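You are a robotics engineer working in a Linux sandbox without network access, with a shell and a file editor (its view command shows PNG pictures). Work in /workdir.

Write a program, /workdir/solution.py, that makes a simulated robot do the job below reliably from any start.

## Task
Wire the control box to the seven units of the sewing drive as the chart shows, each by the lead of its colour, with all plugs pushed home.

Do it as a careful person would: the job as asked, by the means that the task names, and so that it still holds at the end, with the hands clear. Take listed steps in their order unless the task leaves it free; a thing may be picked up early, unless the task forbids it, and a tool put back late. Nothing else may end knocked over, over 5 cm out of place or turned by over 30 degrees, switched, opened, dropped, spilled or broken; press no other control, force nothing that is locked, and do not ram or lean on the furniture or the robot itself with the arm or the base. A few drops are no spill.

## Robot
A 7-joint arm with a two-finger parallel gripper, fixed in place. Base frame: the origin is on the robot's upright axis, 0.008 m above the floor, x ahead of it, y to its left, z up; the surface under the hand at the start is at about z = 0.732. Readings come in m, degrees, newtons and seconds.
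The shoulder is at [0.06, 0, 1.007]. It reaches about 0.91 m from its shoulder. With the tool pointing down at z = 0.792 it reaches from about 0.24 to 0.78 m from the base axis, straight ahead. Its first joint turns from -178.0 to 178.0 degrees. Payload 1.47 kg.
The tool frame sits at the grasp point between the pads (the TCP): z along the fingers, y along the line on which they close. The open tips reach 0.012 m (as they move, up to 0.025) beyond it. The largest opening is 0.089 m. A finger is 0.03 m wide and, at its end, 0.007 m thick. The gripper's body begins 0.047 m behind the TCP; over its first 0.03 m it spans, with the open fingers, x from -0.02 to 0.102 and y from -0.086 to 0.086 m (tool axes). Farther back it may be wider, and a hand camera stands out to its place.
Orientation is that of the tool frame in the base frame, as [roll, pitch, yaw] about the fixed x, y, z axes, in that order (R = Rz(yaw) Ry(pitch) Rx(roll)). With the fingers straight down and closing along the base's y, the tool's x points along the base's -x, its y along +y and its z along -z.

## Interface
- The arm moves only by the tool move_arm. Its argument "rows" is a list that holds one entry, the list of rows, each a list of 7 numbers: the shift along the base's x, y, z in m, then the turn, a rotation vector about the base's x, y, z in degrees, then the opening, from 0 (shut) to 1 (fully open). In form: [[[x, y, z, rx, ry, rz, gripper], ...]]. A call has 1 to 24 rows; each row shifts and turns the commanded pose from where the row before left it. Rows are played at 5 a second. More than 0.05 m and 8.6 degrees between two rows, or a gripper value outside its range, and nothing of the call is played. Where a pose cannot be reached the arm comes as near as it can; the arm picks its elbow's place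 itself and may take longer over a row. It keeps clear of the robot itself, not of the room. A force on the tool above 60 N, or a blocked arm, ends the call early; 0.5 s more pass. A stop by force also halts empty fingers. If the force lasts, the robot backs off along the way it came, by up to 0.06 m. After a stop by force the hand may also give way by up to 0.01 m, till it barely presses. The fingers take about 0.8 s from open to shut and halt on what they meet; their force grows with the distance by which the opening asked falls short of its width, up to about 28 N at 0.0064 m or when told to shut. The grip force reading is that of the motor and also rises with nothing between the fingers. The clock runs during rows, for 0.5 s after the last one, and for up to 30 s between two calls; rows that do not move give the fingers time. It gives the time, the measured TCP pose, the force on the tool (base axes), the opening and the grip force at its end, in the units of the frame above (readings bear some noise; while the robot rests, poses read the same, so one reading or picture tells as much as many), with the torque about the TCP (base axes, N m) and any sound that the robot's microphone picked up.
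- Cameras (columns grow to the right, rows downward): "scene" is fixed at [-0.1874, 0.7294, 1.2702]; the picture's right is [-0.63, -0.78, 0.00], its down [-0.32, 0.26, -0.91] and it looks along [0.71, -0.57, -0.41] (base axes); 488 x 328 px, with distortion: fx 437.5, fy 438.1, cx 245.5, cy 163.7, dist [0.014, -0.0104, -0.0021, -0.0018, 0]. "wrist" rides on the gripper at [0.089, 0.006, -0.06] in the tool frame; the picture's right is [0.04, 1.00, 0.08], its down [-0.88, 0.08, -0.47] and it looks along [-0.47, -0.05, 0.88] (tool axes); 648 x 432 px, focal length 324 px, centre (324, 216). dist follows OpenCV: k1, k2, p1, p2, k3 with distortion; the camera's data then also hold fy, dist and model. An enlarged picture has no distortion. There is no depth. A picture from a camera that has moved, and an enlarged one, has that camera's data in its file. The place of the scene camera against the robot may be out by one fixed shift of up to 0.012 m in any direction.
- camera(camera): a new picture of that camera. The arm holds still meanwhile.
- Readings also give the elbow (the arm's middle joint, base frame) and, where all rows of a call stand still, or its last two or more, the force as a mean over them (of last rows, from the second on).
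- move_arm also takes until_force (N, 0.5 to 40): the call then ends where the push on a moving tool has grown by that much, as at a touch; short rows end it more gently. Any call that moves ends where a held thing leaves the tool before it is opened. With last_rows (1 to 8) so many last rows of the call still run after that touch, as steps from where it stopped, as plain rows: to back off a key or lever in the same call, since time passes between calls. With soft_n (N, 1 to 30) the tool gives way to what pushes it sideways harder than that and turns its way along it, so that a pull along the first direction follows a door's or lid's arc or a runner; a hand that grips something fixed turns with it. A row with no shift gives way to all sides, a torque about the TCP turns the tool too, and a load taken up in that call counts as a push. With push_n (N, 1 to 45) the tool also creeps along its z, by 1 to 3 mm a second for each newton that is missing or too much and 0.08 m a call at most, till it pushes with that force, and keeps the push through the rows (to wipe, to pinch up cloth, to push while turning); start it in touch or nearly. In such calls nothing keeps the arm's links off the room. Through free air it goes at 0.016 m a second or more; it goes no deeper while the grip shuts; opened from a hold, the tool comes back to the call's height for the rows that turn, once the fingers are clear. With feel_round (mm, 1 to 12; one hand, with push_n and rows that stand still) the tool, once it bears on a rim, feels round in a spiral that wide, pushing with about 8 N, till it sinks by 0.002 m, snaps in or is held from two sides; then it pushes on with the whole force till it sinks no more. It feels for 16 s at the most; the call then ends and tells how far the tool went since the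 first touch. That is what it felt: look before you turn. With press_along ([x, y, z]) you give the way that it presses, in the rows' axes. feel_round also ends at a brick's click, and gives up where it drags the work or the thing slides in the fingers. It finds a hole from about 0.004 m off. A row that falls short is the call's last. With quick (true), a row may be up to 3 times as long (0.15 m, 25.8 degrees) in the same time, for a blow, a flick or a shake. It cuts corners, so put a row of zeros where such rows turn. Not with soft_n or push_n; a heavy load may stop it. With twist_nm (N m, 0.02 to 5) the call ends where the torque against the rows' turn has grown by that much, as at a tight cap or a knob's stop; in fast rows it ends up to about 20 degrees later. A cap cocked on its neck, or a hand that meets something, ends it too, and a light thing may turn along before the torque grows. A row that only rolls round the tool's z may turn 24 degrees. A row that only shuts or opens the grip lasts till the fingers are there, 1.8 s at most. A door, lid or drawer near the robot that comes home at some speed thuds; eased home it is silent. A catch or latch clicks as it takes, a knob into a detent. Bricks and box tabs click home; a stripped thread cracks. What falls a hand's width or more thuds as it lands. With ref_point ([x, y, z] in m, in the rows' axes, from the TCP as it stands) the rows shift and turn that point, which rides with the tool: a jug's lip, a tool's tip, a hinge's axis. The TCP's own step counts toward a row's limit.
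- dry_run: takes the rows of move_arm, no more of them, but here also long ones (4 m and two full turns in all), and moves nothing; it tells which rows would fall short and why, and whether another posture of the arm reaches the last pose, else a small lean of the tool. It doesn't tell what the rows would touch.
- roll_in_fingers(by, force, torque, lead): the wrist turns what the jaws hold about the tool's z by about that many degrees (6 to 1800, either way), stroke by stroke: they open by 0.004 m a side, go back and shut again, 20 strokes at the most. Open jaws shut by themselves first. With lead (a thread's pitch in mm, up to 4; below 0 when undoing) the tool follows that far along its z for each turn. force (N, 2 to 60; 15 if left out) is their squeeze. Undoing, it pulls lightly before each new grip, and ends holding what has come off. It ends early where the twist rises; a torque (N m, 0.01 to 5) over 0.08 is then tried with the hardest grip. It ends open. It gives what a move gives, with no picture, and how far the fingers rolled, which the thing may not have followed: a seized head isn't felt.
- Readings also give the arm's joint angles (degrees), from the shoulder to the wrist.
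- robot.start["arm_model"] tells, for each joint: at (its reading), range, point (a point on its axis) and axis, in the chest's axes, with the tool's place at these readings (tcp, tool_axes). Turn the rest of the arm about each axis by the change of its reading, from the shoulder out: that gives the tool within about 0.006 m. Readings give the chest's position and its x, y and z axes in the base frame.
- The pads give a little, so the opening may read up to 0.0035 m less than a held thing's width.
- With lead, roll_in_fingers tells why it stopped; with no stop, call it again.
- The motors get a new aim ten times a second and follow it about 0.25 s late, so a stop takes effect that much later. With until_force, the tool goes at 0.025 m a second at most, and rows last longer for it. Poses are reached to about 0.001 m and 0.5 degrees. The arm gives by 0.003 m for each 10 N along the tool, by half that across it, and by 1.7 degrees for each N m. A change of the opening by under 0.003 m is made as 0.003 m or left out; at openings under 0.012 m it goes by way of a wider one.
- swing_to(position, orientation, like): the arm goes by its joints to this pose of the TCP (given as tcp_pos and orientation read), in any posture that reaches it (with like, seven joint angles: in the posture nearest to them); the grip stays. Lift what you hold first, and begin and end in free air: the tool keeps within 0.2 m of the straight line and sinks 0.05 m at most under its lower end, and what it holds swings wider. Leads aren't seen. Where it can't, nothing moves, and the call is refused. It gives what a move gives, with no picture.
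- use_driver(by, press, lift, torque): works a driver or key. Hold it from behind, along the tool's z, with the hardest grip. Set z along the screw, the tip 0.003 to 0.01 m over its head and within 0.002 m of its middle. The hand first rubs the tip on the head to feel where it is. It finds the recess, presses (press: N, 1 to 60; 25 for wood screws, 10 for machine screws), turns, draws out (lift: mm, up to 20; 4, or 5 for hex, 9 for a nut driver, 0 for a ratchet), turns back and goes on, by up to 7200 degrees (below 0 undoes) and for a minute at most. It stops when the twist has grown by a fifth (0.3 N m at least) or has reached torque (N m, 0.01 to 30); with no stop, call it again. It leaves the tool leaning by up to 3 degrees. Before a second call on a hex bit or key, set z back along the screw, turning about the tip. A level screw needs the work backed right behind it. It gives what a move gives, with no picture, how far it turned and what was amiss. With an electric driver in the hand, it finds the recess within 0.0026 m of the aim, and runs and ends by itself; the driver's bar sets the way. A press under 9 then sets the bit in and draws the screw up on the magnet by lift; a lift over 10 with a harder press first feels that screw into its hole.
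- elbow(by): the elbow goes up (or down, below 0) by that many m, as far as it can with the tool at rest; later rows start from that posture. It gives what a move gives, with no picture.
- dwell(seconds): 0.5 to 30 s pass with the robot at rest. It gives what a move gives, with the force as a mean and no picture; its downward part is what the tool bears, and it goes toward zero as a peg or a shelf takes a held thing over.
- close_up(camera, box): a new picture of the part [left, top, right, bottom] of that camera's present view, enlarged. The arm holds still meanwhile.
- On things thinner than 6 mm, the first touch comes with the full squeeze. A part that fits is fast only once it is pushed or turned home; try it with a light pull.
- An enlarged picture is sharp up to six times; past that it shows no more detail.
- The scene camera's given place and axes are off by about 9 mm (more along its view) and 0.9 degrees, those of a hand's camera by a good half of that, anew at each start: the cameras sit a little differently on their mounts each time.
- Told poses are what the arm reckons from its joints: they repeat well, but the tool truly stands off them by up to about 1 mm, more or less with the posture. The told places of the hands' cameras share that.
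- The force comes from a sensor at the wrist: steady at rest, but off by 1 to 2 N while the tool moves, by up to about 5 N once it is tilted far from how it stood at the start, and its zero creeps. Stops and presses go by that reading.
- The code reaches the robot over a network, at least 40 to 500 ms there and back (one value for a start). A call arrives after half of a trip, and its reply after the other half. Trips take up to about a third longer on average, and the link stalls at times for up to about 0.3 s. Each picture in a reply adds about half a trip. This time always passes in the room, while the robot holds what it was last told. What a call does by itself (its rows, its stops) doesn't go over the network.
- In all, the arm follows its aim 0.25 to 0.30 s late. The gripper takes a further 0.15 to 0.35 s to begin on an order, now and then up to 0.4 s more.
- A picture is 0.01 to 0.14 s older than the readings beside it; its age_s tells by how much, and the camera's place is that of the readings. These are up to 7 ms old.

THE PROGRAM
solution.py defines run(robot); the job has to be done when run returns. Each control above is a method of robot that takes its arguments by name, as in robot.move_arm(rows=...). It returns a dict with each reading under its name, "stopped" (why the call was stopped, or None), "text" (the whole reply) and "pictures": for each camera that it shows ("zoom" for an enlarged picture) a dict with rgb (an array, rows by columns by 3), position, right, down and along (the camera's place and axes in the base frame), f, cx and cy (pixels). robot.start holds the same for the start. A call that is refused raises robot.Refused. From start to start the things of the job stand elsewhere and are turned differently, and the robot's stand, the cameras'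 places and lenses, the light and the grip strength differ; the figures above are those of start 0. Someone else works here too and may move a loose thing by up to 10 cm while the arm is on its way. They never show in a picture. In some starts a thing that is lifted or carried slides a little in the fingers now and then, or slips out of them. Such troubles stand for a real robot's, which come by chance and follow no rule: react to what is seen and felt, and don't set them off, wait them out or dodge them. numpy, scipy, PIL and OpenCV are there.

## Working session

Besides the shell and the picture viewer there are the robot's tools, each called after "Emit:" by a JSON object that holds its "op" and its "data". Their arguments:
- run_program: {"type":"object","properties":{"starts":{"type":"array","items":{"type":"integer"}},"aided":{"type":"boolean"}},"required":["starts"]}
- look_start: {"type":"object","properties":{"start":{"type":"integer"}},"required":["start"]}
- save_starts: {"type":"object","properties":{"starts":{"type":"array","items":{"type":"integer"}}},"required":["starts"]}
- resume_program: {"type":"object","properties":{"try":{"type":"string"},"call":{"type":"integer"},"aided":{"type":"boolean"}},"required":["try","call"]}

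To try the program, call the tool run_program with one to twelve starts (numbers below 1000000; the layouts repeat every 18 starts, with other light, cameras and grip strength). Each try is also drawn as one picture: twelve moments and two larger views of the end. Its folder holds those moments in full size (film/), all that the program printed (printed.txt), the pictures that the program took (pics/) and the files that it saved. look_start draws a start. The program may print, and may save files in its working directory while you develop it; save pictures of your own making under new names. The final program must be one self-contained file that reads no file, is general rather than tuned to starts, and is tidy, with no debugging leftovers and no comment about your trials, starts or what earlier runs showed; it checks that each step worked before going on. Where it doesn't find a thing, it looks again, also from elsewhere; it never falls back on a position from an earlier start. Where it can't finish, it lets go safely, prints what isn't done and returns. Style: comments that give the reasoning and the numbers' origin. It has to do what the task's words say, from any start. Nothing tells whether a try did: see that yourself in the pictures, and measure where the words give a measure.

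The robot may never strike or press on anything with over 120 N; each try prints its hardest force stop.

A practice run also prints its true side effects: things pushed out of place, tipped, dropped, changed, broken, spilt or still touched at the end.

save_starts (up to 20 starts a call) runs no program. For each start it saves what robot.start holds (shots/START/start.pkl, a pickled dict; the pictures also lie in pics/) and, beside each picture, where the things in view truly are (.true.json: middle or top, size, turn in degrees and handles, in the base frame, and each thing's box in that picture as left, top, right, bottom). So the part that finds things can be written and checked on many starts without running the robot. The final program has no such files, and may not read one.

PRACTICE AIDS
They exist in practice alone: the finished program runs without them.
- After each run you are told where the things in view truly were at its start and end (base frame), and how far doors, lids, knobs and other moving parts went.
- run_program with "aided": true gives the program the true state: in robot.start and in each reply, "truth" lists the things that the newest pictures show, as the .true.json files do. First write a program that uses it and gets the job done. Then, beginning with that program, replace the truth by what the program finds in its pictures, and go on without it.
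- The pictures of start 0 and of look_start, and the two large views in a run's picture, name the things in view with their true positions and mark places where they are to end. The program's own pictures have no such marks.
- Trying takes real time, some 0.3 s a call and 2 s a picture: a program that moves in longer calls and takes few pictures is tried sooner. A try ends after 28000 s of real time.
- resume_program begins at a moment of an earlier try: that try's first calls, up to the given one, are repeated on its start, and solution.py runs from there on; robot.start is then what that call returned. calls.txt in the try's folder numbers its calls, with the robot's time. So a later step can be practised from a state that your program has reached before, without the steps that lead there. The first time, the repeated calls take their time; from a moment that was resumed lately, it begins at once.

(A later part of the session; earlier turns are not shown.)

View /workdir/v/sc_b.png

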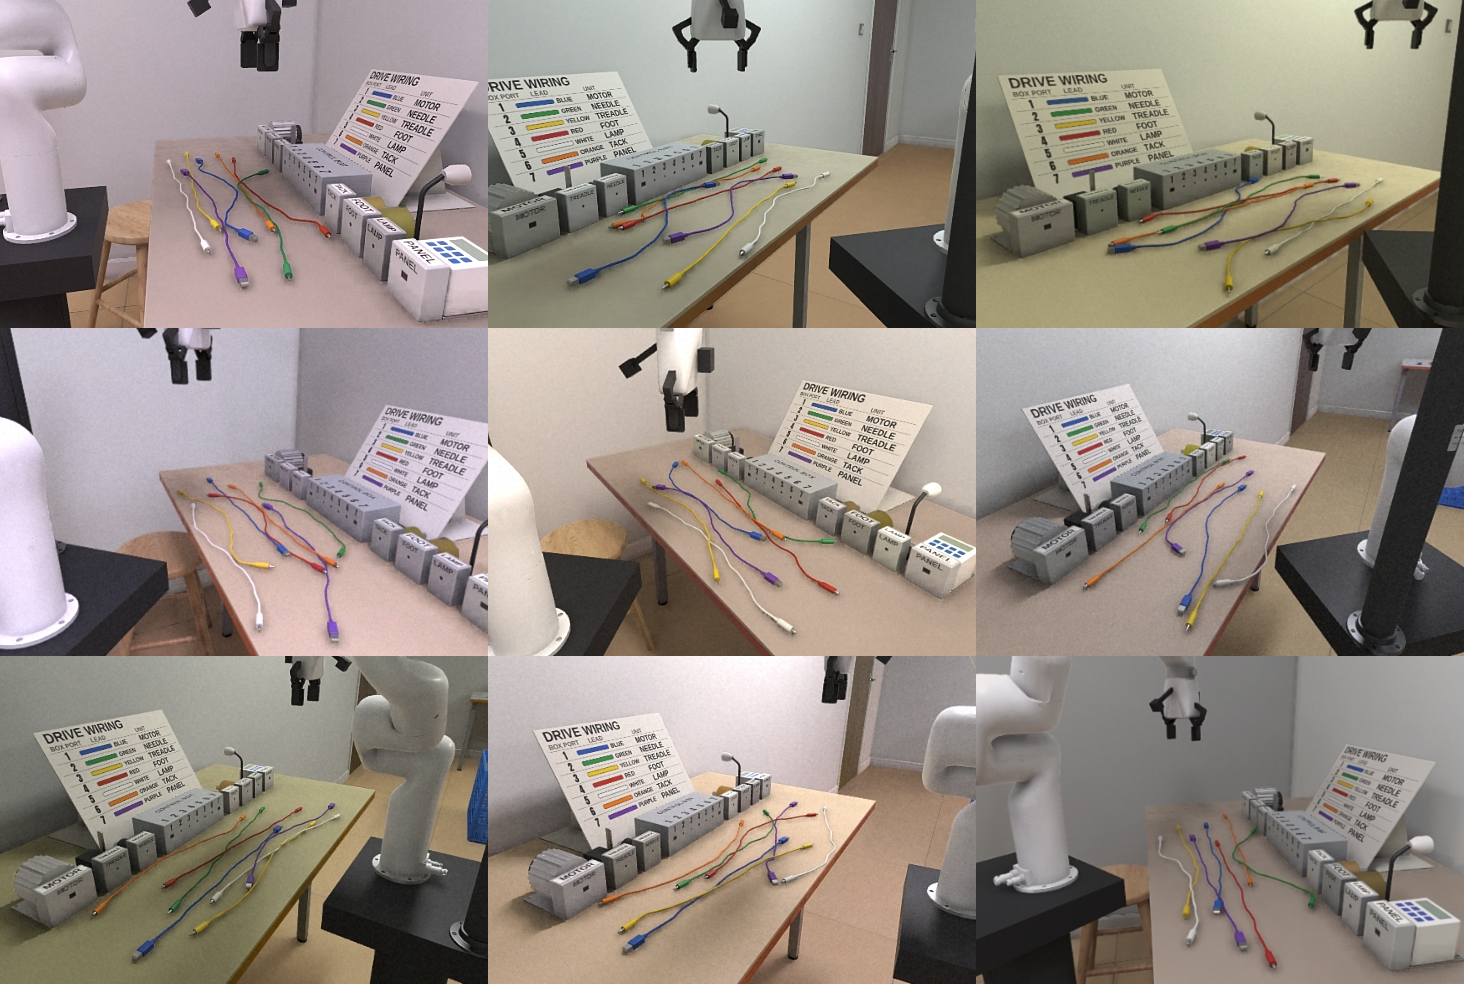

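```bash
cd /workdir && cat > solution.py <<'EOF'
import numpy as np, time, pickle
from scipy.spatial.transform import Rotation as Rot
def run(robot):
    st={'r':robot.start}
    def pose():
        r=st['r']; return np.array(r['tcp_pos']),Rot.from_euler('xyz',r['orientation'],degrees=True).as_matrix()
    def go(p,R,g=1.0,**k):
        p0,R0=pose()
        d=np.array(p)-p0; w=Rot.from_matrix(R@R0.T).as_rotvec(degrees=True)
        n=int(max(1,np.ceil(np.linalg.norm(d)/0.04),np.ceil(np.linalg.norm(w)/8)))
        t=time.time()
        st['r']=robot.move_arm(rows=[[list(d/n)+list(w/n)+[g]]*n],**k)
        print('go',np.round(p,4),time.time()-t,list(st['r'].get('pictures',{}).keys())); print(st['r']['text'])
    def Rt(yaw,pitch=0):
        return Rot.from_euler('z',yaw,degrees=True).as_matrix()@Rot.from_euler('y',-pitch,degrees=True).as_matrix()@np.diag([-1,1,-1.])
    def cam():
        t=time.time()
        r=robot.camera(camera='wrist'); print('cam',time.time()-t,r['text'],r.keys()); return r
    def zoom(b):
        t=time.time()
        r=robot.close_up(camera='wrist',box=b); p=r['pictures']['zoom']; print('zoom',time.time()-t,r['text'],{a:(v if a!='rgb' else v.shape) for a,v in p.items()}); return r
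    go([0.50,0.09,0.83],Rt(0,30))
    cam(); zoom([162,108,486,324]); zoom([270,180,378,252])
    go([0.50,-0.15,0.83],Rt(0,30))
    cam(); zoom([162,108,486,324])
    go([0.50,0.35,0.83],Rt(0,30))
    cam(); zoom([162,108,486,324])
    go([0.41,-0.131,0.80],Rt(0,0))
    cam(); zoom([162,108,486,324])
    go([0.55,0.018,0.80],Rt(0,0),0.4)
    cam(); zoom([162,108,486,324])
    go([0.55,0.018,0.80],Rt(0,0),0.13)
    cam()
    robot.camera(camera='scene')
    robot.close_up(camera='scene',box=[260,0,400,94])
EOF
```

```text
(no output)
```

Emit:
{"op": "run_program", "data": {"starts": [0], "aided": true}}

```text
start 0: the program ran to its end; ended at 20 s after 20 calls; force stops 0; side effects: none; picture: runs/002_start0/film.png
truly, at the start (base frame, m): blue lead middle [0.546, 0.271, 0.735]; blue plug middle [0.523, 0.527, 0.738], turned 4.0 degrees; blue plug middle [0.571, 0.018, 0.738], turned -167.0 degrees; green lead middle [0.526, 0.038, 0.735]; green plug middle [0.55, 0.294, 0.738], turned -12.0 degrees; green plug middle [0.506, -0.219, 0.738], turned 175.0 degrees; yellow lead middle [0.336, 0.111, 0.735]; yellow plug middle [0.335, 0.359, 0.738], turned 18.0 degrees; yellow plug middle [0.323, -0.125, 0.738], turned -138.0 degrees; red lead middle [0.477, 0.101, 0.737]; red plug middle [0.438, 0.344, 0.738], turned 18.0 degrees; red plug middle [0.41, -0.131, 0.738], turned 137.0 degrees; white lead middle [0.373, 0.014, 0.735]; white plug middle [0.393, 0.269, 0.738], turned -4.0 degrees; white plug middle [0.36, -0.242, 0.738], turned 178.0 degrees; orange lead middle [0.476, 0.194, 0.735]
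truly, at the end (base frame, m): blue lead middle [0.546, 0.271, 0.735]; blue plug middle [0.523, 0.527, 0.738], turned 4.0 degrees; blue plug middle [0.571, 0.018, 0.738], turned -167.0 degrees; green lead middle [0.526, 0.038, 0.735]; green plug middle [0.55, 0.294, 0.738], turned -12.0 degrees; green plug middle [0.506, -0.219, 0.738], turned 175.0 degrees; yellow lead middle [0.336, 0.111, 0.735]; yellow plug middle [0.335, 0.359, 0.738], turned 18.0 degrees; yellow plug middle [0.323, -0.125, 0.738], turned -138.0 degrees; red lead middle [0.477, 0.101, 0.737]; red plug middle [0.438, 0.344, 0.738], turned 18.0 degrees; red plug middle [0.41, -0.131, 0.738], turned 137.0 degrees; white lead middle [0.373, 0.014, 0.735]; white plug middle [0.393, 0.269, 0.738], turned -4.0 degrees; white plug middle [0.36, -0.242, 0.738], turned 178.0 degrees; orange lead middle [0.476, 0.194, 0.735]
3]), 'along': array([ 0.8475, -0.053 , -0.5281]), 'f': 647.7, 'cx': 324.0, 'cy': 216.0, 'age_s': 0.03, 'rgb': (432, 648, 3)}
go [ 0.41  -0.131  0.8  ] 1.6369218826293945 []
time: 13.9
tcp_pos: [0.4103, -0.1313, 0.8002]
orientation: [179.5, 0.0, -179.9]
contact_force: [-0.2, -0.2, -0.6]
moment: [0.03, -0.02, -0.01]
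grip_width: 0.0888
finger_force: 0.0
joint angles: [69.1, -46.8, -91.2, 143.2, -60.9, 55.9, -157.4]
elbow: [0.033, -0.2188, 1.2069]
joints allow a turn about the tool's z of: [360.0, -20.0]
chest position: [-0.0001, -0.0001, 1.007]
chest axes: [[1.0, 0.0, 0.0001], [0.0, 1.0, 0.0], [-0.0001, 0.0, 1.0]]
cam 0.6270339488983154 taken dict_keys(['stopped', 'text', 'taken', 'truth', 'pictures'])
zoom 0.5593869686126709 2.00 times; it has an f, cx and cy of its own {'position': array([ 0.3218, -0.1278,  0.8603]), 'right': array([-0.0428,  0.996 , -0.0785]), 'down': array([0.8805, 0.0748, 0.468 ]), 'along': array([ 0.472 , -0.0491, -0.8803]), 'f': 647.7, 'cx': 324.0, 'cy': 216.0, 'age_s': 0.017, 'rgb': (432, 648, 3)}
go [0.55  0.018 0.8  ] 0.9984989166259766 []
time: 16.7
tcp_pos: [0.5499, 0.0187, 0.7998]
orientation: [-179.9, -0.3, 179.9]
contact_force: [-0.2, -0.1, 0.2]
moment: [0.0, -0.03, 0.01]
grip_width: 0.0352
finger_force: 0.0
joint angles: [116.8, -49.8, -106.9, 118.8, -57.7, 60.0, -139.4]
elbow: [0.21, -0.1859, 1.1849]
joints allow a turn about the tool's z of: [350.0, -40.0]
chest position: [0.0, -0.0001, 1.007]
chest axes: [[1.0, 0.0001, 0.0], [-0.0001, 1.0, 0.0], [0.0, 0.0, 1.0]]
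cam 0.5143628120422363 taken dict_keys(['stopped', 'text', 'taken', 'truth', 'pictures'])
zoom 0.5179839134216309 2.00 times; it has an f, cx and cy of its own {'position': array([0.4614, 0.0226, 0.8605]), 'right': array([-0.0403,  0.9957, -0.0841]), 'down': array([0.8815, 0.0752, 0.4662]), 'along': array([ 0.4706, -0.0553, -0.8806]), 'f': 647.7, 'cx': 324.0, 'cy': 216.0, 'age_s': 0.028, 'rgb': (432, 648, 3)}
go [0.55  0.018 0.8  ] 0.7966065406799316 []
time: 19.1
tcp_pos: [0.5506, 0.0181, 0.7998]
orientation: [-179.9, -0.1, 179.9]
contact_force: [0.2, -0.2, 0.0]
moment: [0.02, 0.04, 0.01]
grip_width: 0.0112
finger_force: 0.2
joint angles: [116.8, -49.8, -106.9, 118.8, -57.8, 59.8, -139.6]
elbow: [0.2098, -0.186, 1.1841]
joints allow a turn about the tool's z of: [350.0, -40.0]
chest position: [0.0, -0.0001, 1.007]
chest axes: [[1.0, 0.0, 0.0], [0.0, 1.0, 0.0], [0.0, 0.0, 1.0]]
cam 0.584528923034668 taken dict_keys(['stopped', 'text', 'taken', 'truth', 'pictures'])
```

```bash
cd /workdir && ls -R runs/002_start0 | head -70; head -60 runs/002_start0/printed.txt; cat runs/002_start0/calls.txt | head -30
cat > mont.py <<'EOF'
import sys
from PIL import Image
def mont(files,out,cols=2,scale=1):
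    ims=[Image.open(f).convert('RGB') for f in files]
    ims=[i.resize((int(i.width*scale),int(i.height*scale)),Image.LANCZOS) if scale!=1 else i for i in ims]
    w=max(i.width for i in ims);h=max(i.height for i in ims)
    rows=(len(ims)+cols-1)//cols
    W=Image.new('RGB',(w*cols,h*rows))
    for k,i in enumerate(ims): W.paste(i,((k%cols)*w,(k//cols)*h))
    W.save(out)
if __name__=='__main__':
    mont(sys.argv[4:],sys.argv[1],int(sys.argv[2]),float(sys.argv[3]))
EOF
python3 mont.py v/m.png 2 1 $(ls runs/002_start0/pics/*.png | sed -n 1,8p); python3 mont.py v/m2.png 2 1 $(ls runs/002_start0/pics/*.png | sed -n 9,16p)
```

```text
runs/002_start0:
calls.txt
film
film.png
pics
printed.txt
solution.py

runs/002_start0/film:
00_0s.png
01_0s.png
02_6s.png
03_6s.png
04_14s.png
05_14s.png
06_19s.png
07_19s.png
08_20s.png
09_20s.png
10_20s.png
11_20s.png

runs/002_start0/pics:
000_scene.json
000_scene.png
000_wrist.json
000_wrist.png
002_wrist.json
002_wrist.png
003_zoom.json
003_zoom.png
004_zoom.json
004_zoom.png
007_wrist.json
007_wrist.png
008_zoom.json
008_zoom.png
010_wrist.json
010_wrist.png
011_zoom.json
011_zoom.png
014_wrist.json
014_wrist.png
015_zoom.json
015_zoom.png
017_wrist.json
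017_wrist.png
018_zoom.json
018_zoom.png
021_wrist.json
021_wrist.png
022_scene.json
022_scene.png
023_zoom.json
023_zoom.png
go [0.5  0.09 0.83] 0.9862470626831055 []
time: 2.1
tcp_pos: [0.5, 0.0903, 0.83]
orientation: [179.8, 29.8, 179.9]
contact_force: [-0.2, 1.2, 0.7]
moment: [-0.16, 0.04, -0.08]
grip_width: 0.0888
finger_force: 0.0
joint angles: [105.0, -18.8, -99.8, 145.6, -90.9, 18.1, -94.5]
elbow: [0.1369, -0.086, 1.2809]
joints allow a turn about the tool's z of: [270.0, -80.0]
chest position: [0.0, -0.0, 1.007]
chest axes: [[1.0, 0.0, 0.0], [0.0, 1.0, -0.0001], [0.0, 0.0001, 1.0]]
cam 0.5439832210540771 taken dict_keys(['stopped', 'text', 'taken', 'truth', 'pictures'])
zoom 0.505760669708252 2.00 times; it has an f, cx and cy of its own {'position': array([0.3932, 0.0935, 0.8379]), 'right': array([ 0.0047,  0.996 , -0.0893]), 'down': array([0.5304, 0.0733, 0.8446]), 'along': array([ 0.8478, -0.0513, -0.528 ]), 'f': 647.7, 'cx': 324.0, 'cy': 216.0, 'age_s': 0.014, 'rgb': (432, 648, 3)}
zoom 0.4718761444091797 6.00 times; it has an f, cx and cy of its own {'position': array([0.3932, 0.0936, 0.8379]), 'right': array([ 0.0047,  0.996 , -0.0893]), 'down': array([0.5305, 0.0732, 0.8445]), 'along': array([ 0.8477, -0.0513, -0.5281]), 'f': 1943.0, 'cx': 324.0, 'cy': 216.0, 'age_s': 0.023, 'rgb': (432, 648, 3)}
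go [ 0.5  -0.15  0.83] 1.173464298248291 []
time: 5.5
tcp_pos: [0.5, -0.1496, 0.8294]
orientation: [-179.9, 30.2, -179.9]
contact_force: [-0.2, 0.8, 0.5]
moment: [-0.1, 0.02, -0.06]
grip_width: 0.0888
finger_force: 0.0
joint angles: [75.7, -29.7, -109.1, 143.5, -78.5, 8.3, -145.4]
elbow: [0.069, -0.1669, 1.2529]
joints allow a turn about the tool's z of: [360.0, -30.0]
chest position: [0.0, -0.0001, 1.007]
chest axes: [[1.0, -0.0001, 0.0], [0.0001, 1.0, 0.0], [0.0, 0.0, 1.0]]
cam 0.6594452857971191 taken dict_keys(['stopped', 'text', 'taken', 'truth', 'pictures'])
zoom 0.5267326831817627 2.00 times; it has an f, cx and cy of its own {'position': array([ 0.3927, -0.1461,  0.8369]), 'right': array([ 0.0054,  0.9953, -0.0958]), 'down': array([0.5242, 0.0787, 0.848 ]), 'along': array([ 0.8516, -0.0547, -0.5213]), 'f': 647.7, 'cx': 324.0, 'cy': 216.0, 'age_s': 0.023, 'rgb': (432, 648, 3)}
go [0.5  0.35 0.83] 1.7121858596801758 []
time: 9.7
tcp_pos: [0.5003, 0.3485, 0.8295]
orientation: [-179.6, 30.1, -179.9]
contact_force: [0.1, 0.8, 0.6]
moment: [-0.1, 0.06, -0.05]
grip_width: 0.0888
finger_force: 0.0
joint angles: [164.8, -39.2, -114.8, 119.9, -85.3, 52.0, -78.5]
elbow: [0.268, -0.0069, 1.22]
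joints allow a turn about the tool's z of: [250.0, -90.0]
chest position: [0.0, -0.0001, 1.007]
chest axes: [[1.0, 0.0001, 0.0], [-0.0001, 1.0, 0.0], [0.0, 0.0, 1.0]]
cam 0.5399487018585205 taken dict_keys(['stopped', 'text', 'taken', 'truth', 'pictures'])
zoom 0.5477361679077148 2.00 times; it has an f, cx and cy of its own {'position': array([0.3928, 0.3527, 0.8378]), 'right': array([ 0.0053,  0.9958, -0.0915]), 'down': array([0.5307, 0.0748, 0.8443]), 'along': array([ 0.8475, -0.053 , -0.5281]), 'f': 647.7, 'cx': 324.0, 'cy': 216.0, 'age_s': 0.03, 'rgb': (432, 648, 3)}
go [ 0.41  -0.131  0.8  ] 1.6369218826293945 []
time: 13.9
tcp_pos: [0.4103, -0.1313, 0.8002]
orientation: [179.5, 0.0, -179.9]
contact_force: [-0.2, -0.2, -0.6]
moment: [0.03, -0.02, -0.01]
grip_width: 0.0888
finger_force: 0.0
joint angles: [69.1, -46.8, -91.2, 143.2, -60.9, 55.9, -157.4]
elbow: [0.033, -0.2188, 1.2069]
joints allow a turn about the tool's z of: [360.0, -20.0]
chest position: [-0.0001, -0.0001, 1.007]
chest axes: [[1.0, 0.0, 0.0001], [0.0, 1.0, 0.0], [-0.0001, 0.0, 1.0]]
cam 0.6270339488983154 taken dict_keys(['stopped', 'text', 'taken', 'truth', 'pictures'])
1 2.1 s move_arm
2 2.4 s camera
3 2.7 s close_up
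4 3.1 s close_up
5 5.5 s move_arm
6 5.8 s camera
7 6.2 s close_up
8 9.7 s move_arm
9 10.0 s camera
10 10.4 s close_up
11 13.9 s move_arm
12 14.2 s camera
13 14.6 s close_up
14 16.7 s move_arm
15 17.0 s camera
16 17.4 s close_up
17 19.1 s move_arm
18 19.4 s camera
19 19.8 s camera
20 20.2 s close_up
```

View /workdir/v/m.png

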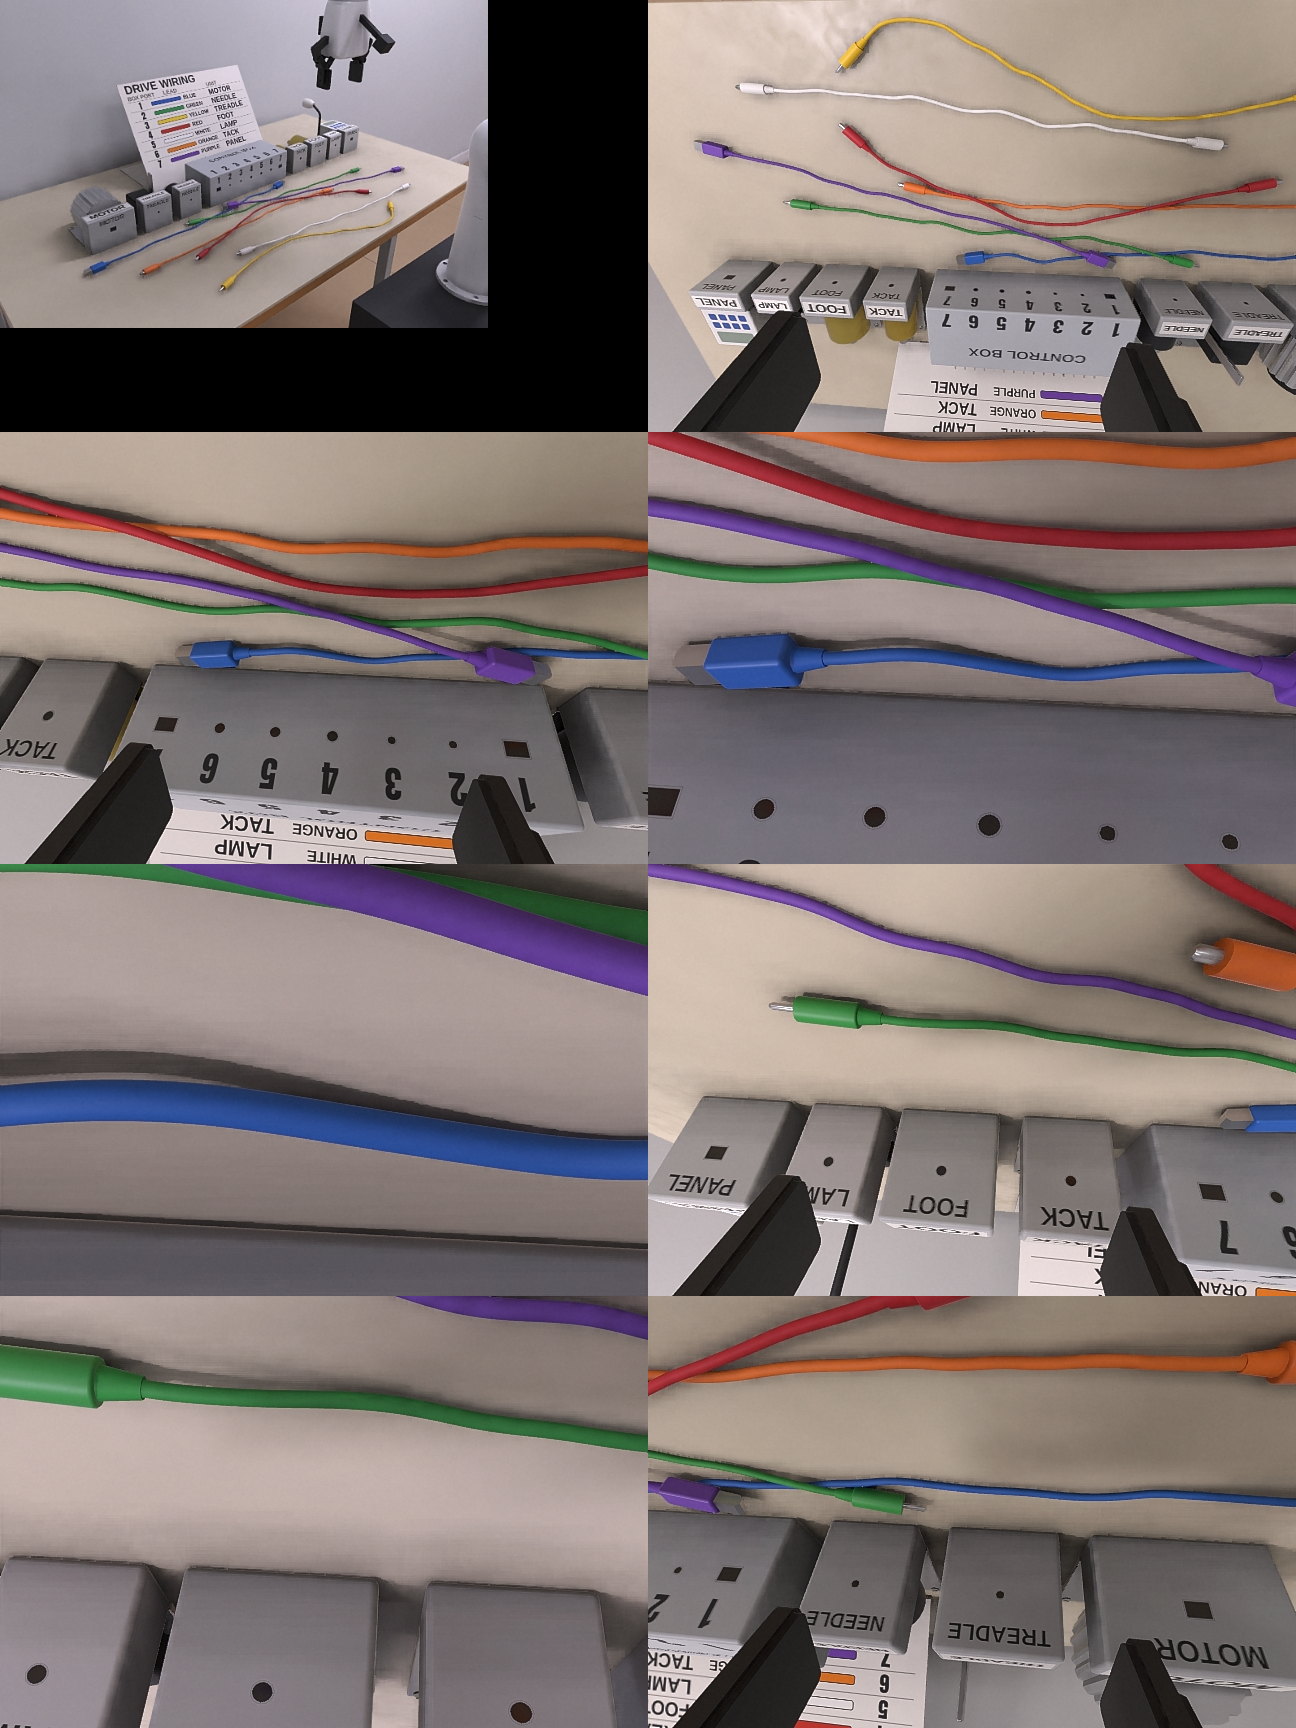

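View /workdir/v/m2.png

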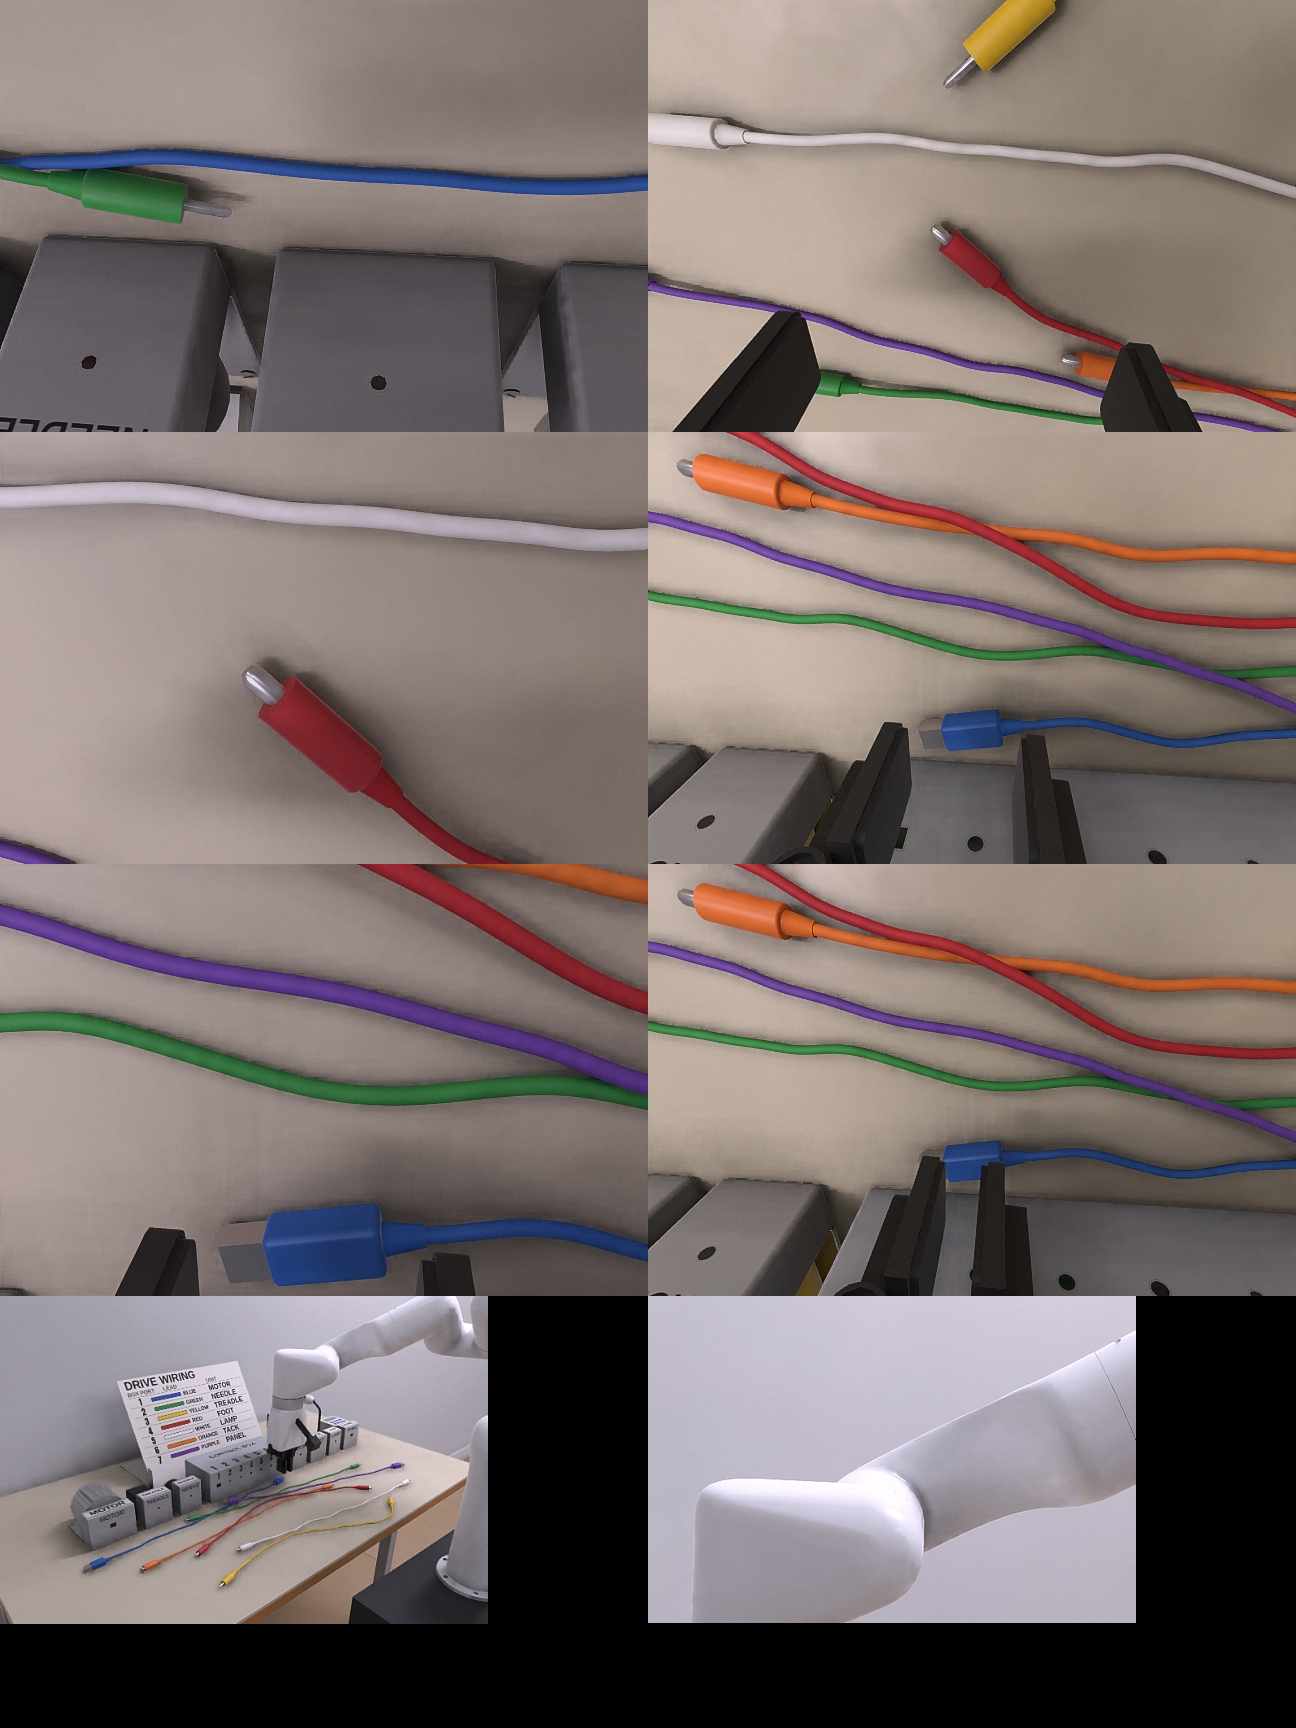

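```bash
cd /workdir && cat > util.py <<'EOF'
import json,numpy as np,cv2
from PIL import Image
def load(path):
    c=json.load(open(path+'.json'))
    for k in('position','right','down','along'): c[k]=np.array(c[k],float)
    c['rgb']=np.array(Image.open(path+'.png').convert('RGB'))
    return c
def ray(c,u,v):
    d=c['along']+c['right']*(u-c['cx'])/c['f']+c['down']*(v-c['cy'])/c['f']
    return d/np.linalg.norm(d)
def tri(obs):
    A=np.zeros((3,3));b=np.zeros(3)
    for c,u,v in obs:
        d=ray(c,u,v);M=np.eye(3)-np.outer(d,d);A+=M;b+=M@c['position']
    return np.linalg.solve(A,b)
def onz(c,u,v,z):
    d=ray(c,u,v);return c['position']+d*(z-c['position'][2])/d[2]
def proj(c,P):
    d=np.asarray(P)-c['position'];z=d@c['along']
    return np.stack([c['cx']+c['f']*(d@c['right'])/z,c['cy']+c['f']*(d@c['down'])/z],-1)
EOF
python3 -c "
from util import *
np.set_printoptions(precision=4,suppress=True)
P='runs/002_start0/pics/'
a=load(P+'000_wrist');b=load(P+'002_wrist');c=load(P+'007_wrist');d=load(P+'010_wrist')
A=[(301,288),(327,289.5),(353.5,291),(380,292),(407,294),(434,295),(462,296.5)]
B=[(166,292),(219.5,296),(275,300),(332,304),(391.5,308),(453,312.5),(516,317)]
for p,q in zip(A,B): print(tri([(a,*p),(b,*q)]))
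for p,q in zip([(81,277),(135,280),(187,282),(243,285)],[(68,289),(180,297),(293,306),(423,317)]): print(tri([(a,*p),(c,*q)]))
for p,q in zip([(527,299),(598,302)],[(207,287),(352,299)]): print(tri([(a,*p),(d,*q)]))
print('box top',tri([(a,283,308),(b,1e-9+100,365)]), tri([(a,491,320),(b,582,397)]),'bottom',tri([(a,481,277),(b,545,255)]))
z=load(P+'015_zoom')
for u,v in [(247,234),(278,266),(372,340),(397,366),(260,280),(296,246)]: print(onz(z,u,v,0.738))
z=load(P+'011_zoom')
for u,v in [(232,212),(184,203),(84,187),(48,182)]: print(onz(z,u,v,0.738))
"
python3 - <<'EOF'
import json,collections
for i in range(18):
    t=json.load(open(f'/workdir/shots/{i}/pics/000_wrist.true.json'))['things']+json.load(open(f'/workdir/shots/{i}/pics/000_scene.true.json'))['things']
    d={}
    for x in t:
        if 'plug' in x['name']: d[(x['name'],tuple(x['centre']))]=x
    print(i,[(k[0][:2],k[1][0],k[1][1],k[1][2]) for k in d][:20])
    print('  ',{k[0][:2]:v['size'] for k,v in d.items()}, [v['tilt'] for v in d.values()])
EOF
```

```text
[ 0.5964 -0.0136  0.7791]
[0.5955 0.0218 0.7788]
[0.5948 0.0575 0.7783]
[0.5932 0.0932 0.7779]
[0.5937 0.1297 0.7768]
[0.5912 0.1655 0.7769]
[0.5895 0.2018 0.7769]
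[ 0.6139 -0.3334  0.7781]
[ 0.6122 -0.2525  0.7767]
[ 0.6063 -0.1738  0.7775]
[ 0.5998 -0.0916  0.7794]
[0.5785 0.2777 0.781 ]
[0.5744 0.3632 0.7808]
box top [ 0.5889 -0.03    0.8254] [0.5878 0.225  0.8167] bottom [0.592  0.2376 0.7311]
[ 0.3933 -0.1514  0.738 ]
[ 0.401  -0.1444  0.738 ]
[ 0.4197 -0.1218  0.738 ]
[ 0.4269 -0.1152  0.738 ]
[ 0.4052 -0.1485  0.738 ]
[ 0.3954 -0.1405  0.738 ]
[0.5546 0.3153 0.738 ]
[0.5516 0.3014 0.738 ]
[0.547  0.2729 0.738 ]
[0.5457 0.2627 0.738 ]
0 [('bl', 0.523, 0.527, 0.738), ('bl', 0.571, 0.018, 0.738), ('gr', 0.55, 0.294, 0.738), ('gr', 0.506, -0.219, 0.738), ('ye', 0.335, 0.359, 0.738), ('ye', 0.323, -0.125, 0.738), ('re', 0.438, 0.344, 0.738), ('re', 0.41, -0.131, 0.738), ('wh', 0.393, 0.269, 0.738), ('wh', 0.36, -0.242, 0.738)]
   {'bl': [0.014, 0.012, 0.049], 'gr': [0.012, 0.012, 0.05], 'ye': [0.012, 0.012, 0.05], 're': [0.012, 0.012, 0.046], 'wh': [0.012, 0.012, 0.046]} [90, 90, 90, 90, 90, 90, 90, 90, 90, 90]
1 [('bl', 0.485, 0.586, 0.744), ('bl', 0.427, 0.105, 0.744), ('gr', 0.579, 0.5, 0.744), ('gr', 0.514, 0.023, 0.744), ('ye', 0.328, 0.574, 0.744), ('ye', 0.309, 0.087, 0.745), ('re', 0.578, 0.393, 0.744), ('re', 0.531, -0.063, 0.744), ('wh', 0.328, 0.488, 0.744), ('wh', 0.329, -0.022, 0.744)]
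   {'bl': [0.014, 0.011, 0.048], 'gr': [0.011, 0.011, 0.049], 'ye': [0.011, 0.011, 0.049], 're': [0.011, 0.011, 0.044], 'wh': [0.011, 0.011, 0.044]} [90, 90, 90, 90, 90, 89, 90, 90, 90, 90]
2 [('bl', 0.478, 0.387, 0.754), ('bl', 0.51, -0.109, 0.754), ('gr', 0.658, 0.169, 0.754), ('gr', 0.549, -0.325, 0.754), ('ye', 0.455, 0.313, 0.754), ('ye', 0.36, -0.188, 0.754), ('re', 0.477, 0.122, 0.754), ('re', 0.456, -0.368, 0.754), ('wh', 0.43, 0.246, 0.754), ('wh', 0.334, -0.25, 0.754)]
   {'bl': [0.014, 0.011, 0.049], 'gr': [0.011, 0.011, 0.05], 'ye': [0.011, 0.011, 0.05], 're': [0.011, 0.011, 0.045], 'wh': [0.011, 0.011, 0.045]} [90, 90, 90, 90, 90, 90, 89, 90, 90, 90]
3 [('bl', 0.416, 0.413, 0.745), ('bl', 0.412, -0.082, 0.745), ('gr', 0.595, 0.28, 0.745), ('gr', 0.581, -0.236, 0.745), ('ye', 0.39, 0.475, 0.745), ('ye', 0.376, -0.022, 0.745), ('re', 0.596, 0.361, 0.745), ('re', 0.578, -0.116, 0.745), ('wh', 0.347, 0.355, 0.745), ('wh', 0.336, -0.144, 0.745)]
   {'bl': [0.014, 0.012, 0.049], 'gr': [0.012, 0.012, 0.05], 'ye': [0.012, 0.012, 0.05], 're': [0.012, 0.012, 0.046], 'wh': [0.012, 0.012, 0.046]} [90, 90, 90, 90, 90, 90, 90, 90, 90, 90]
4 [('bl', 0.124, 0.61, 0.746), ('bl', 0.444, 0.237, 0.746), ('gr', 0.265, 0.608, 0.746), ('gr', 0.588, 0.203, 0.746), ('ye', 0.039, 0.488, 0.746), ('ye', 0.348, 0.126, 0.746), ('re', 0.118, 0.54, 0.746), ('re', 0.502, 0.216, 0.746), ('wh', 0.13, 0.344, 0.746), ('wh', 0.434, -0.012, 0.746)]
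   {'bl': [0.015, 0.012, 0.05], 'gr': [0.012, 0.012, 0.051], 'ye': [0.012, 0.012, 0.051], 're': [0.012, 0.012, 0.046], 'wh': [0.012, 0.012, 0.046]} [90, 90, 90, 90, 90, 90, 90, 90, 90, 90]
5 [('bl', 0.521, 0.459, 0.741), ('bl', 0.394, -0.019, 0.741), ('gr', 0.514, 0.365, 0.741), ('gr', 0.562, -0.126, 0.741), ('ye', 0.384, 0.542, 0.741), ('ye', 0.36, 0.027, 0.741), ('re', 0.589, 0.253, 0.741), ('wh', 0.302, 0.296, 0.741), ('or', 0.476, 0.502, 0.741), ('or', 0.528, 0.013, 0.741)]
   {'bl': [0.014, 0.011, 0.048], 'gr': [0.011, 0.011, 0.049], 'ye': [0.011, 0.011, 0.049], 're': [0.011, 0.011, 0.045], 'wh': [0.011, 0.011, 0.045], 'or': [0.011, 0.011, 0.045]} [90, 90, 90, 88, 90, 90, 90, 90, 90, 89]
6 [('bl', 0.299, 0.61, 0.746), ('bl', 0.579, 0.211, 0.746), ('gr', 0.352, 0.601, 0.746), ('gr', 0.62, 0.203, 0.746), ('ye', 0.131, 0.579, 0.746), ('ye', 0.434, 0.165, 0.747), ('re', 0.612, 0.175, 0.746), ('wh', 0.238, 0.323, 0.746), ('wh', 0.671, 0.089, 0.746), ('or', 0.238, 0.618, 0.746)]
   {'bl': [0.014, 0.011, 0.047], 'gr': [0.011, 0.011, 0.048], 'ye': [0.011, 0.011, 0.048], 're': [0.011, 0.011, 0.044], 'wh': [0.011, 0.011, 0.044], 'or': [0.011, 0.011, 0.044]} [90, 90, 90, 90, 90, 89, 90, 90, 90, 90]
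7 [('bl', 0.499, 0.453, 0.745), ('bl', 0.491, -0.043, 0.744), ('gr', 0.538, 0.435, 0.744), ('gr', 0.62, -0.075, 0.744), ('ye', 0.354, 0.48, 0.744), ('ye', 0.407, -0.01, 0.744), ('re', 0.566, 0.331, 0.745), ('re', 0.497, -0.175, 0.744), ('wh', 0.347, 0.276, 0.746), ('wh', 0.38, -0.165, 0.744)]
   {'bl': [0.014, 0.012, 0.049], 'gr': [0.012, 0.012, 0.05], 'ye': [0.012, 0.012, 0.05], 're': [0.012, 0.012, 0.046], 'wh': [0.012, 0.012, 0.046]} [89, 90, 90, 90, 90, 90, 89, 90, 83, 90]
8 [('bl', 0.103, 0.66, 0.748), ('bl', 0.348, 0.268, 0.748), ('gr', 0.153, 0.691, 0.748), ('gr', 0.475, 0.334, 0.748), ('ye', -0.041, 0.538, 0.748), ('ye', 0.331, 0.184, 0.748), ('re', 0.259, 0.606, 0.748), ('re', 0.607, 0.232, 0.748), ('wh', 0.057, 0.427, 0.748), ('wh', 0.423, 0.117, 0.748)]
   {'bl': [0.014, 0.011, 0.048], 'gr': [0.011, 0.011, 0.049], 'ye': [0.011, 0.011, 0.049], 're': [0.011, 0.011, 0.045], 'wh': [0.011, 0.011, 0.045]} [90, 90, 90, 90, 90, 90, 90, 90, 90, 90]
9 [('bl', 0.412, 0.351, 0.75), ('bl', 0.425, -0.132, 0.749), ('gr', 0.562, 0.205, 0.749), ('gr', 0.454, -0.263, 0.749), ('ye', 0.38, -0.083, 0.749), ('re', 0.565, -0.155, 0.749), ('wh', 0.327, 0.353, 0.749), ('wh', 0.348, -0.159, 0.749), ('or', 0.478, -0.111, 0.749)]
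   {'bl': [0.015, 0.012, 0.05], 'gr': [0.012, 0.012, 0.051], 'ye': [0.012, 0.012, 0.051], 're': [0.012, 0.012, 0.046], 'wh': [0.012, 0.012, 0.046], 'or': [0.012, 0.012, 0.046]} [88, 90, 90, 90, 90, 90, 90, 90, 90]
10 [('bl', 0.123, 0.645, 0.747), ('bl', 0.506, 0.366, 0.747), ('gr', 0.384, 0.572, 0.747), ('gr', 0.696, 0.16, 0.747), ('ye', 0.075, 0.519, 0.747), ('ye', 0.455, 0.172, 0.747), ('re', 0.303, 0.574, 0.747), ('re', 0.595, 0.154, 0.747), ('wh', 0.144, 0.384, 0.747), ('wh', 0.51, 0.05, 0.747)]
   {'bl': [0.015, 0.012, 0.05], 'gr': [0.012, 0.012, 0.051], 'ye': [0.012, 0.012, 0.051], 're': [0.012, 0.012, 0.047], 'wh': [0.012, 0.012, 0.047]} [90, 90, 89, 90, 90, 90, 90, 90, 90, 90]
11 [('bl', 0.029, 0.656, 0.755), ('bl', 0.438, 0.424, 0.755), ('gr', 0.111, 0.593, 0.755), ('gr', 0.481, 0.264, 0.755), ('ye', -0.081, 0.471, 0.755), ('ye', 0.288, 0.174, 0.755), ('re', 0.165, 0.642, 0.755), ('re', 0.448, 0.224, 0.755), ('wh', 0.036, 0.402, 0.755), ('wh', 0.452, 0.107, 0.755)]
   {'bl': [0.014, 0.011, 0.047], 'gr': [0.011, 0.011, 0.048], 'ye': [0.011, 0.011, 0.048], 're': [0.011, 0.011, 0.044], 'wh': [0.011, 0.011, 0.044]} [90, 90, 90, 90, 90, 90, 90, 90, 90, 90]
12 [('bl', 0.022, 0.712, 0.743), ('bl', 0.371, 0.335, 0.743), ('gr', 0.49, 0.363, 0.743), ('ye', -0.011, 0.579, 0.743), ('ye', 0.351, 0.264, 0.743), ('re', 0.092, 0.588, 0.743), ('re', 0.455, 0.29, 0.743), ('wh', 0.077, 0.492, 0.743), ('wh', 0.396, 0.105, 0.743), ('or', 0.115, 0.678, 0.743)]
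   {'bl': [0.014, 0.011, 0.047], 'gr': [0.011, 0.011, 0.048], 'ye': [0.011, 0.011, 0.048], 're': [0.011, 0.011, 0.044], 'wh': [0.011, 0.011, 0.044], 'or': [0.011, 0.011, 0.044]} [90, 90, 90, 90, 90, 89, 90, 90, 90, 90]
13 [('bl', 0.091, 0.723, 0.752), ('bl', 0.401, 0.345, 0.752), ('gr', 0.254, 0.699, 0.752), ('gr', 0.564, 0.356, 0.752), ('ye', 0.031, 0.583, 0.752), ('ye', 0.335, 0.19, 0.752), ('re', 0.262, 0.612, 0.752), ('re', 0.551, 0.198, 0.752), ('wh', 0.114, 0.442, 0.752), ('wh', 0.472, 0.09, 0.752)]
   {'bl': [0.014, 0.011, 0.049], 'gr': [0.011, 0.011, 0.05], 'ye': [0.011, 0.011, 0.05], 're': [0.011, 0.011, 0.045], 'wh': [0.011, 0.011, 0.045]} [90, 90, 90, 90, 90, 90, 90, 90, 90, 90]
14 [('bl', 0.045, 0.461, 0.745), ('bl', 0.462, 0.184, 0.745), ('gr', 0.318, 0.505, 0.744), ('gr', 0.684, 0.155, 0.744), ('ye', 0.002, 0.461, 0.744), ('ye', 0.409, 0.144, 0.744), ('re', 0.349, 0.433, 0.745), ('re', 0.702, 0.089, 0.744), ('wh', 0.076, 0.377, 0.744), ('wh', 0.419, 0.031, 0.744)]
   {'bl': [0.014, 0.012, 0.049], 'gr': [0.012, 0.012, 0.05], 'ye': [0.012, 0.012, 0.05], 're': [0.012, 0.012, 0.046], 'wh': [0.012, 0.012, 0.046]} [90, 90, 90, 90, 90, 90, 90, 90, 90, 90]
15 [('bl', 0.365, 0.495, 0.752), ('bl', 0.39, -0.018, 0.752), ('gr', 0.399, 0.387, 0.752), ('gr', 0.497, -0.118, 0.752), ('ye', 0.319, 0.41, 0.752), ('ye', 0.321, -0.098, 0.752), ('re', 0.463, 0.333, 0.752), ('re', 0.399, -0.174, 0.752), ('wh', 0.349, 0.321, 0.752), ('wh', 0.28, -0.18, 0.752)]
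   {'bl': [0.014, 0.011, 0.048], 'gr': [0.011, 0.011, 0.049], 'ye': [0.011, 0.011, 0.049], 're': [0.011, 0.011, 0.044], 'wh': [0.011, 0.011, 0.044]} [90, 90, 90, 90, 90, 91, 90, 90, 90, 90]
16 [('bl', 0.558, 0.417, 0.755), ('bl', 0.465, -0.089, 0.755), ('gr', 0.585, 0.225, 0.755), ('gr', 0.579, -0.265, 0.755), ('ye', 0.597, 0.387, 0.755), ('ye', 0.4, -0.084, 0.755), ('re', 0.552, 0.158, 0.755), ('re', 0.446, -0.311, 0.755), ('wh', 0.393, 0.1, 0.755), ('wh', 0.422, -0.388, 0.755)]
   {'bl': [0.014, 0.011, 0.048], 'gr': [0.011, 0.011, 0.049], 'ye': [0.011, 0.011, 0.049], 're': [0.011, 0.011, 0.045], 'wh': [0.011, 0.011, 0.045]} [90, 88, 90, 90, 90, 90, 90, 90, 90, 90]
17 [('bl', 0.57, 0.0, 0.738), ('bl', 0.203, -0.359, 0.738), ('gr', 0.623, -0.146, 0.738), ('gr', 0.328, -0.49, 0.738), ('ye', 0.497, 0.048, 0.738), ('ye', 0.151, -0.328, 0.738), ('re', 0.467, -0.134, 0.738), ('re', 0.133, -0.523, 0.738), ('wh', 0.391, 0.012, 0.738), ('wh', 0.101, -0.389, 0.738)]
   {'bl': [0.014, 0.012, 0.049], 'gr': [0.012, 0.012, 0.05], 'ye': [0.012, 0.012, 0.05], 're': [0.012, 0.012, 0.046], 'wh': [0.012, 0.012, 0.046]} [90, 89, 90, 90, 90, 90, 90, 90, 90, 90]
```

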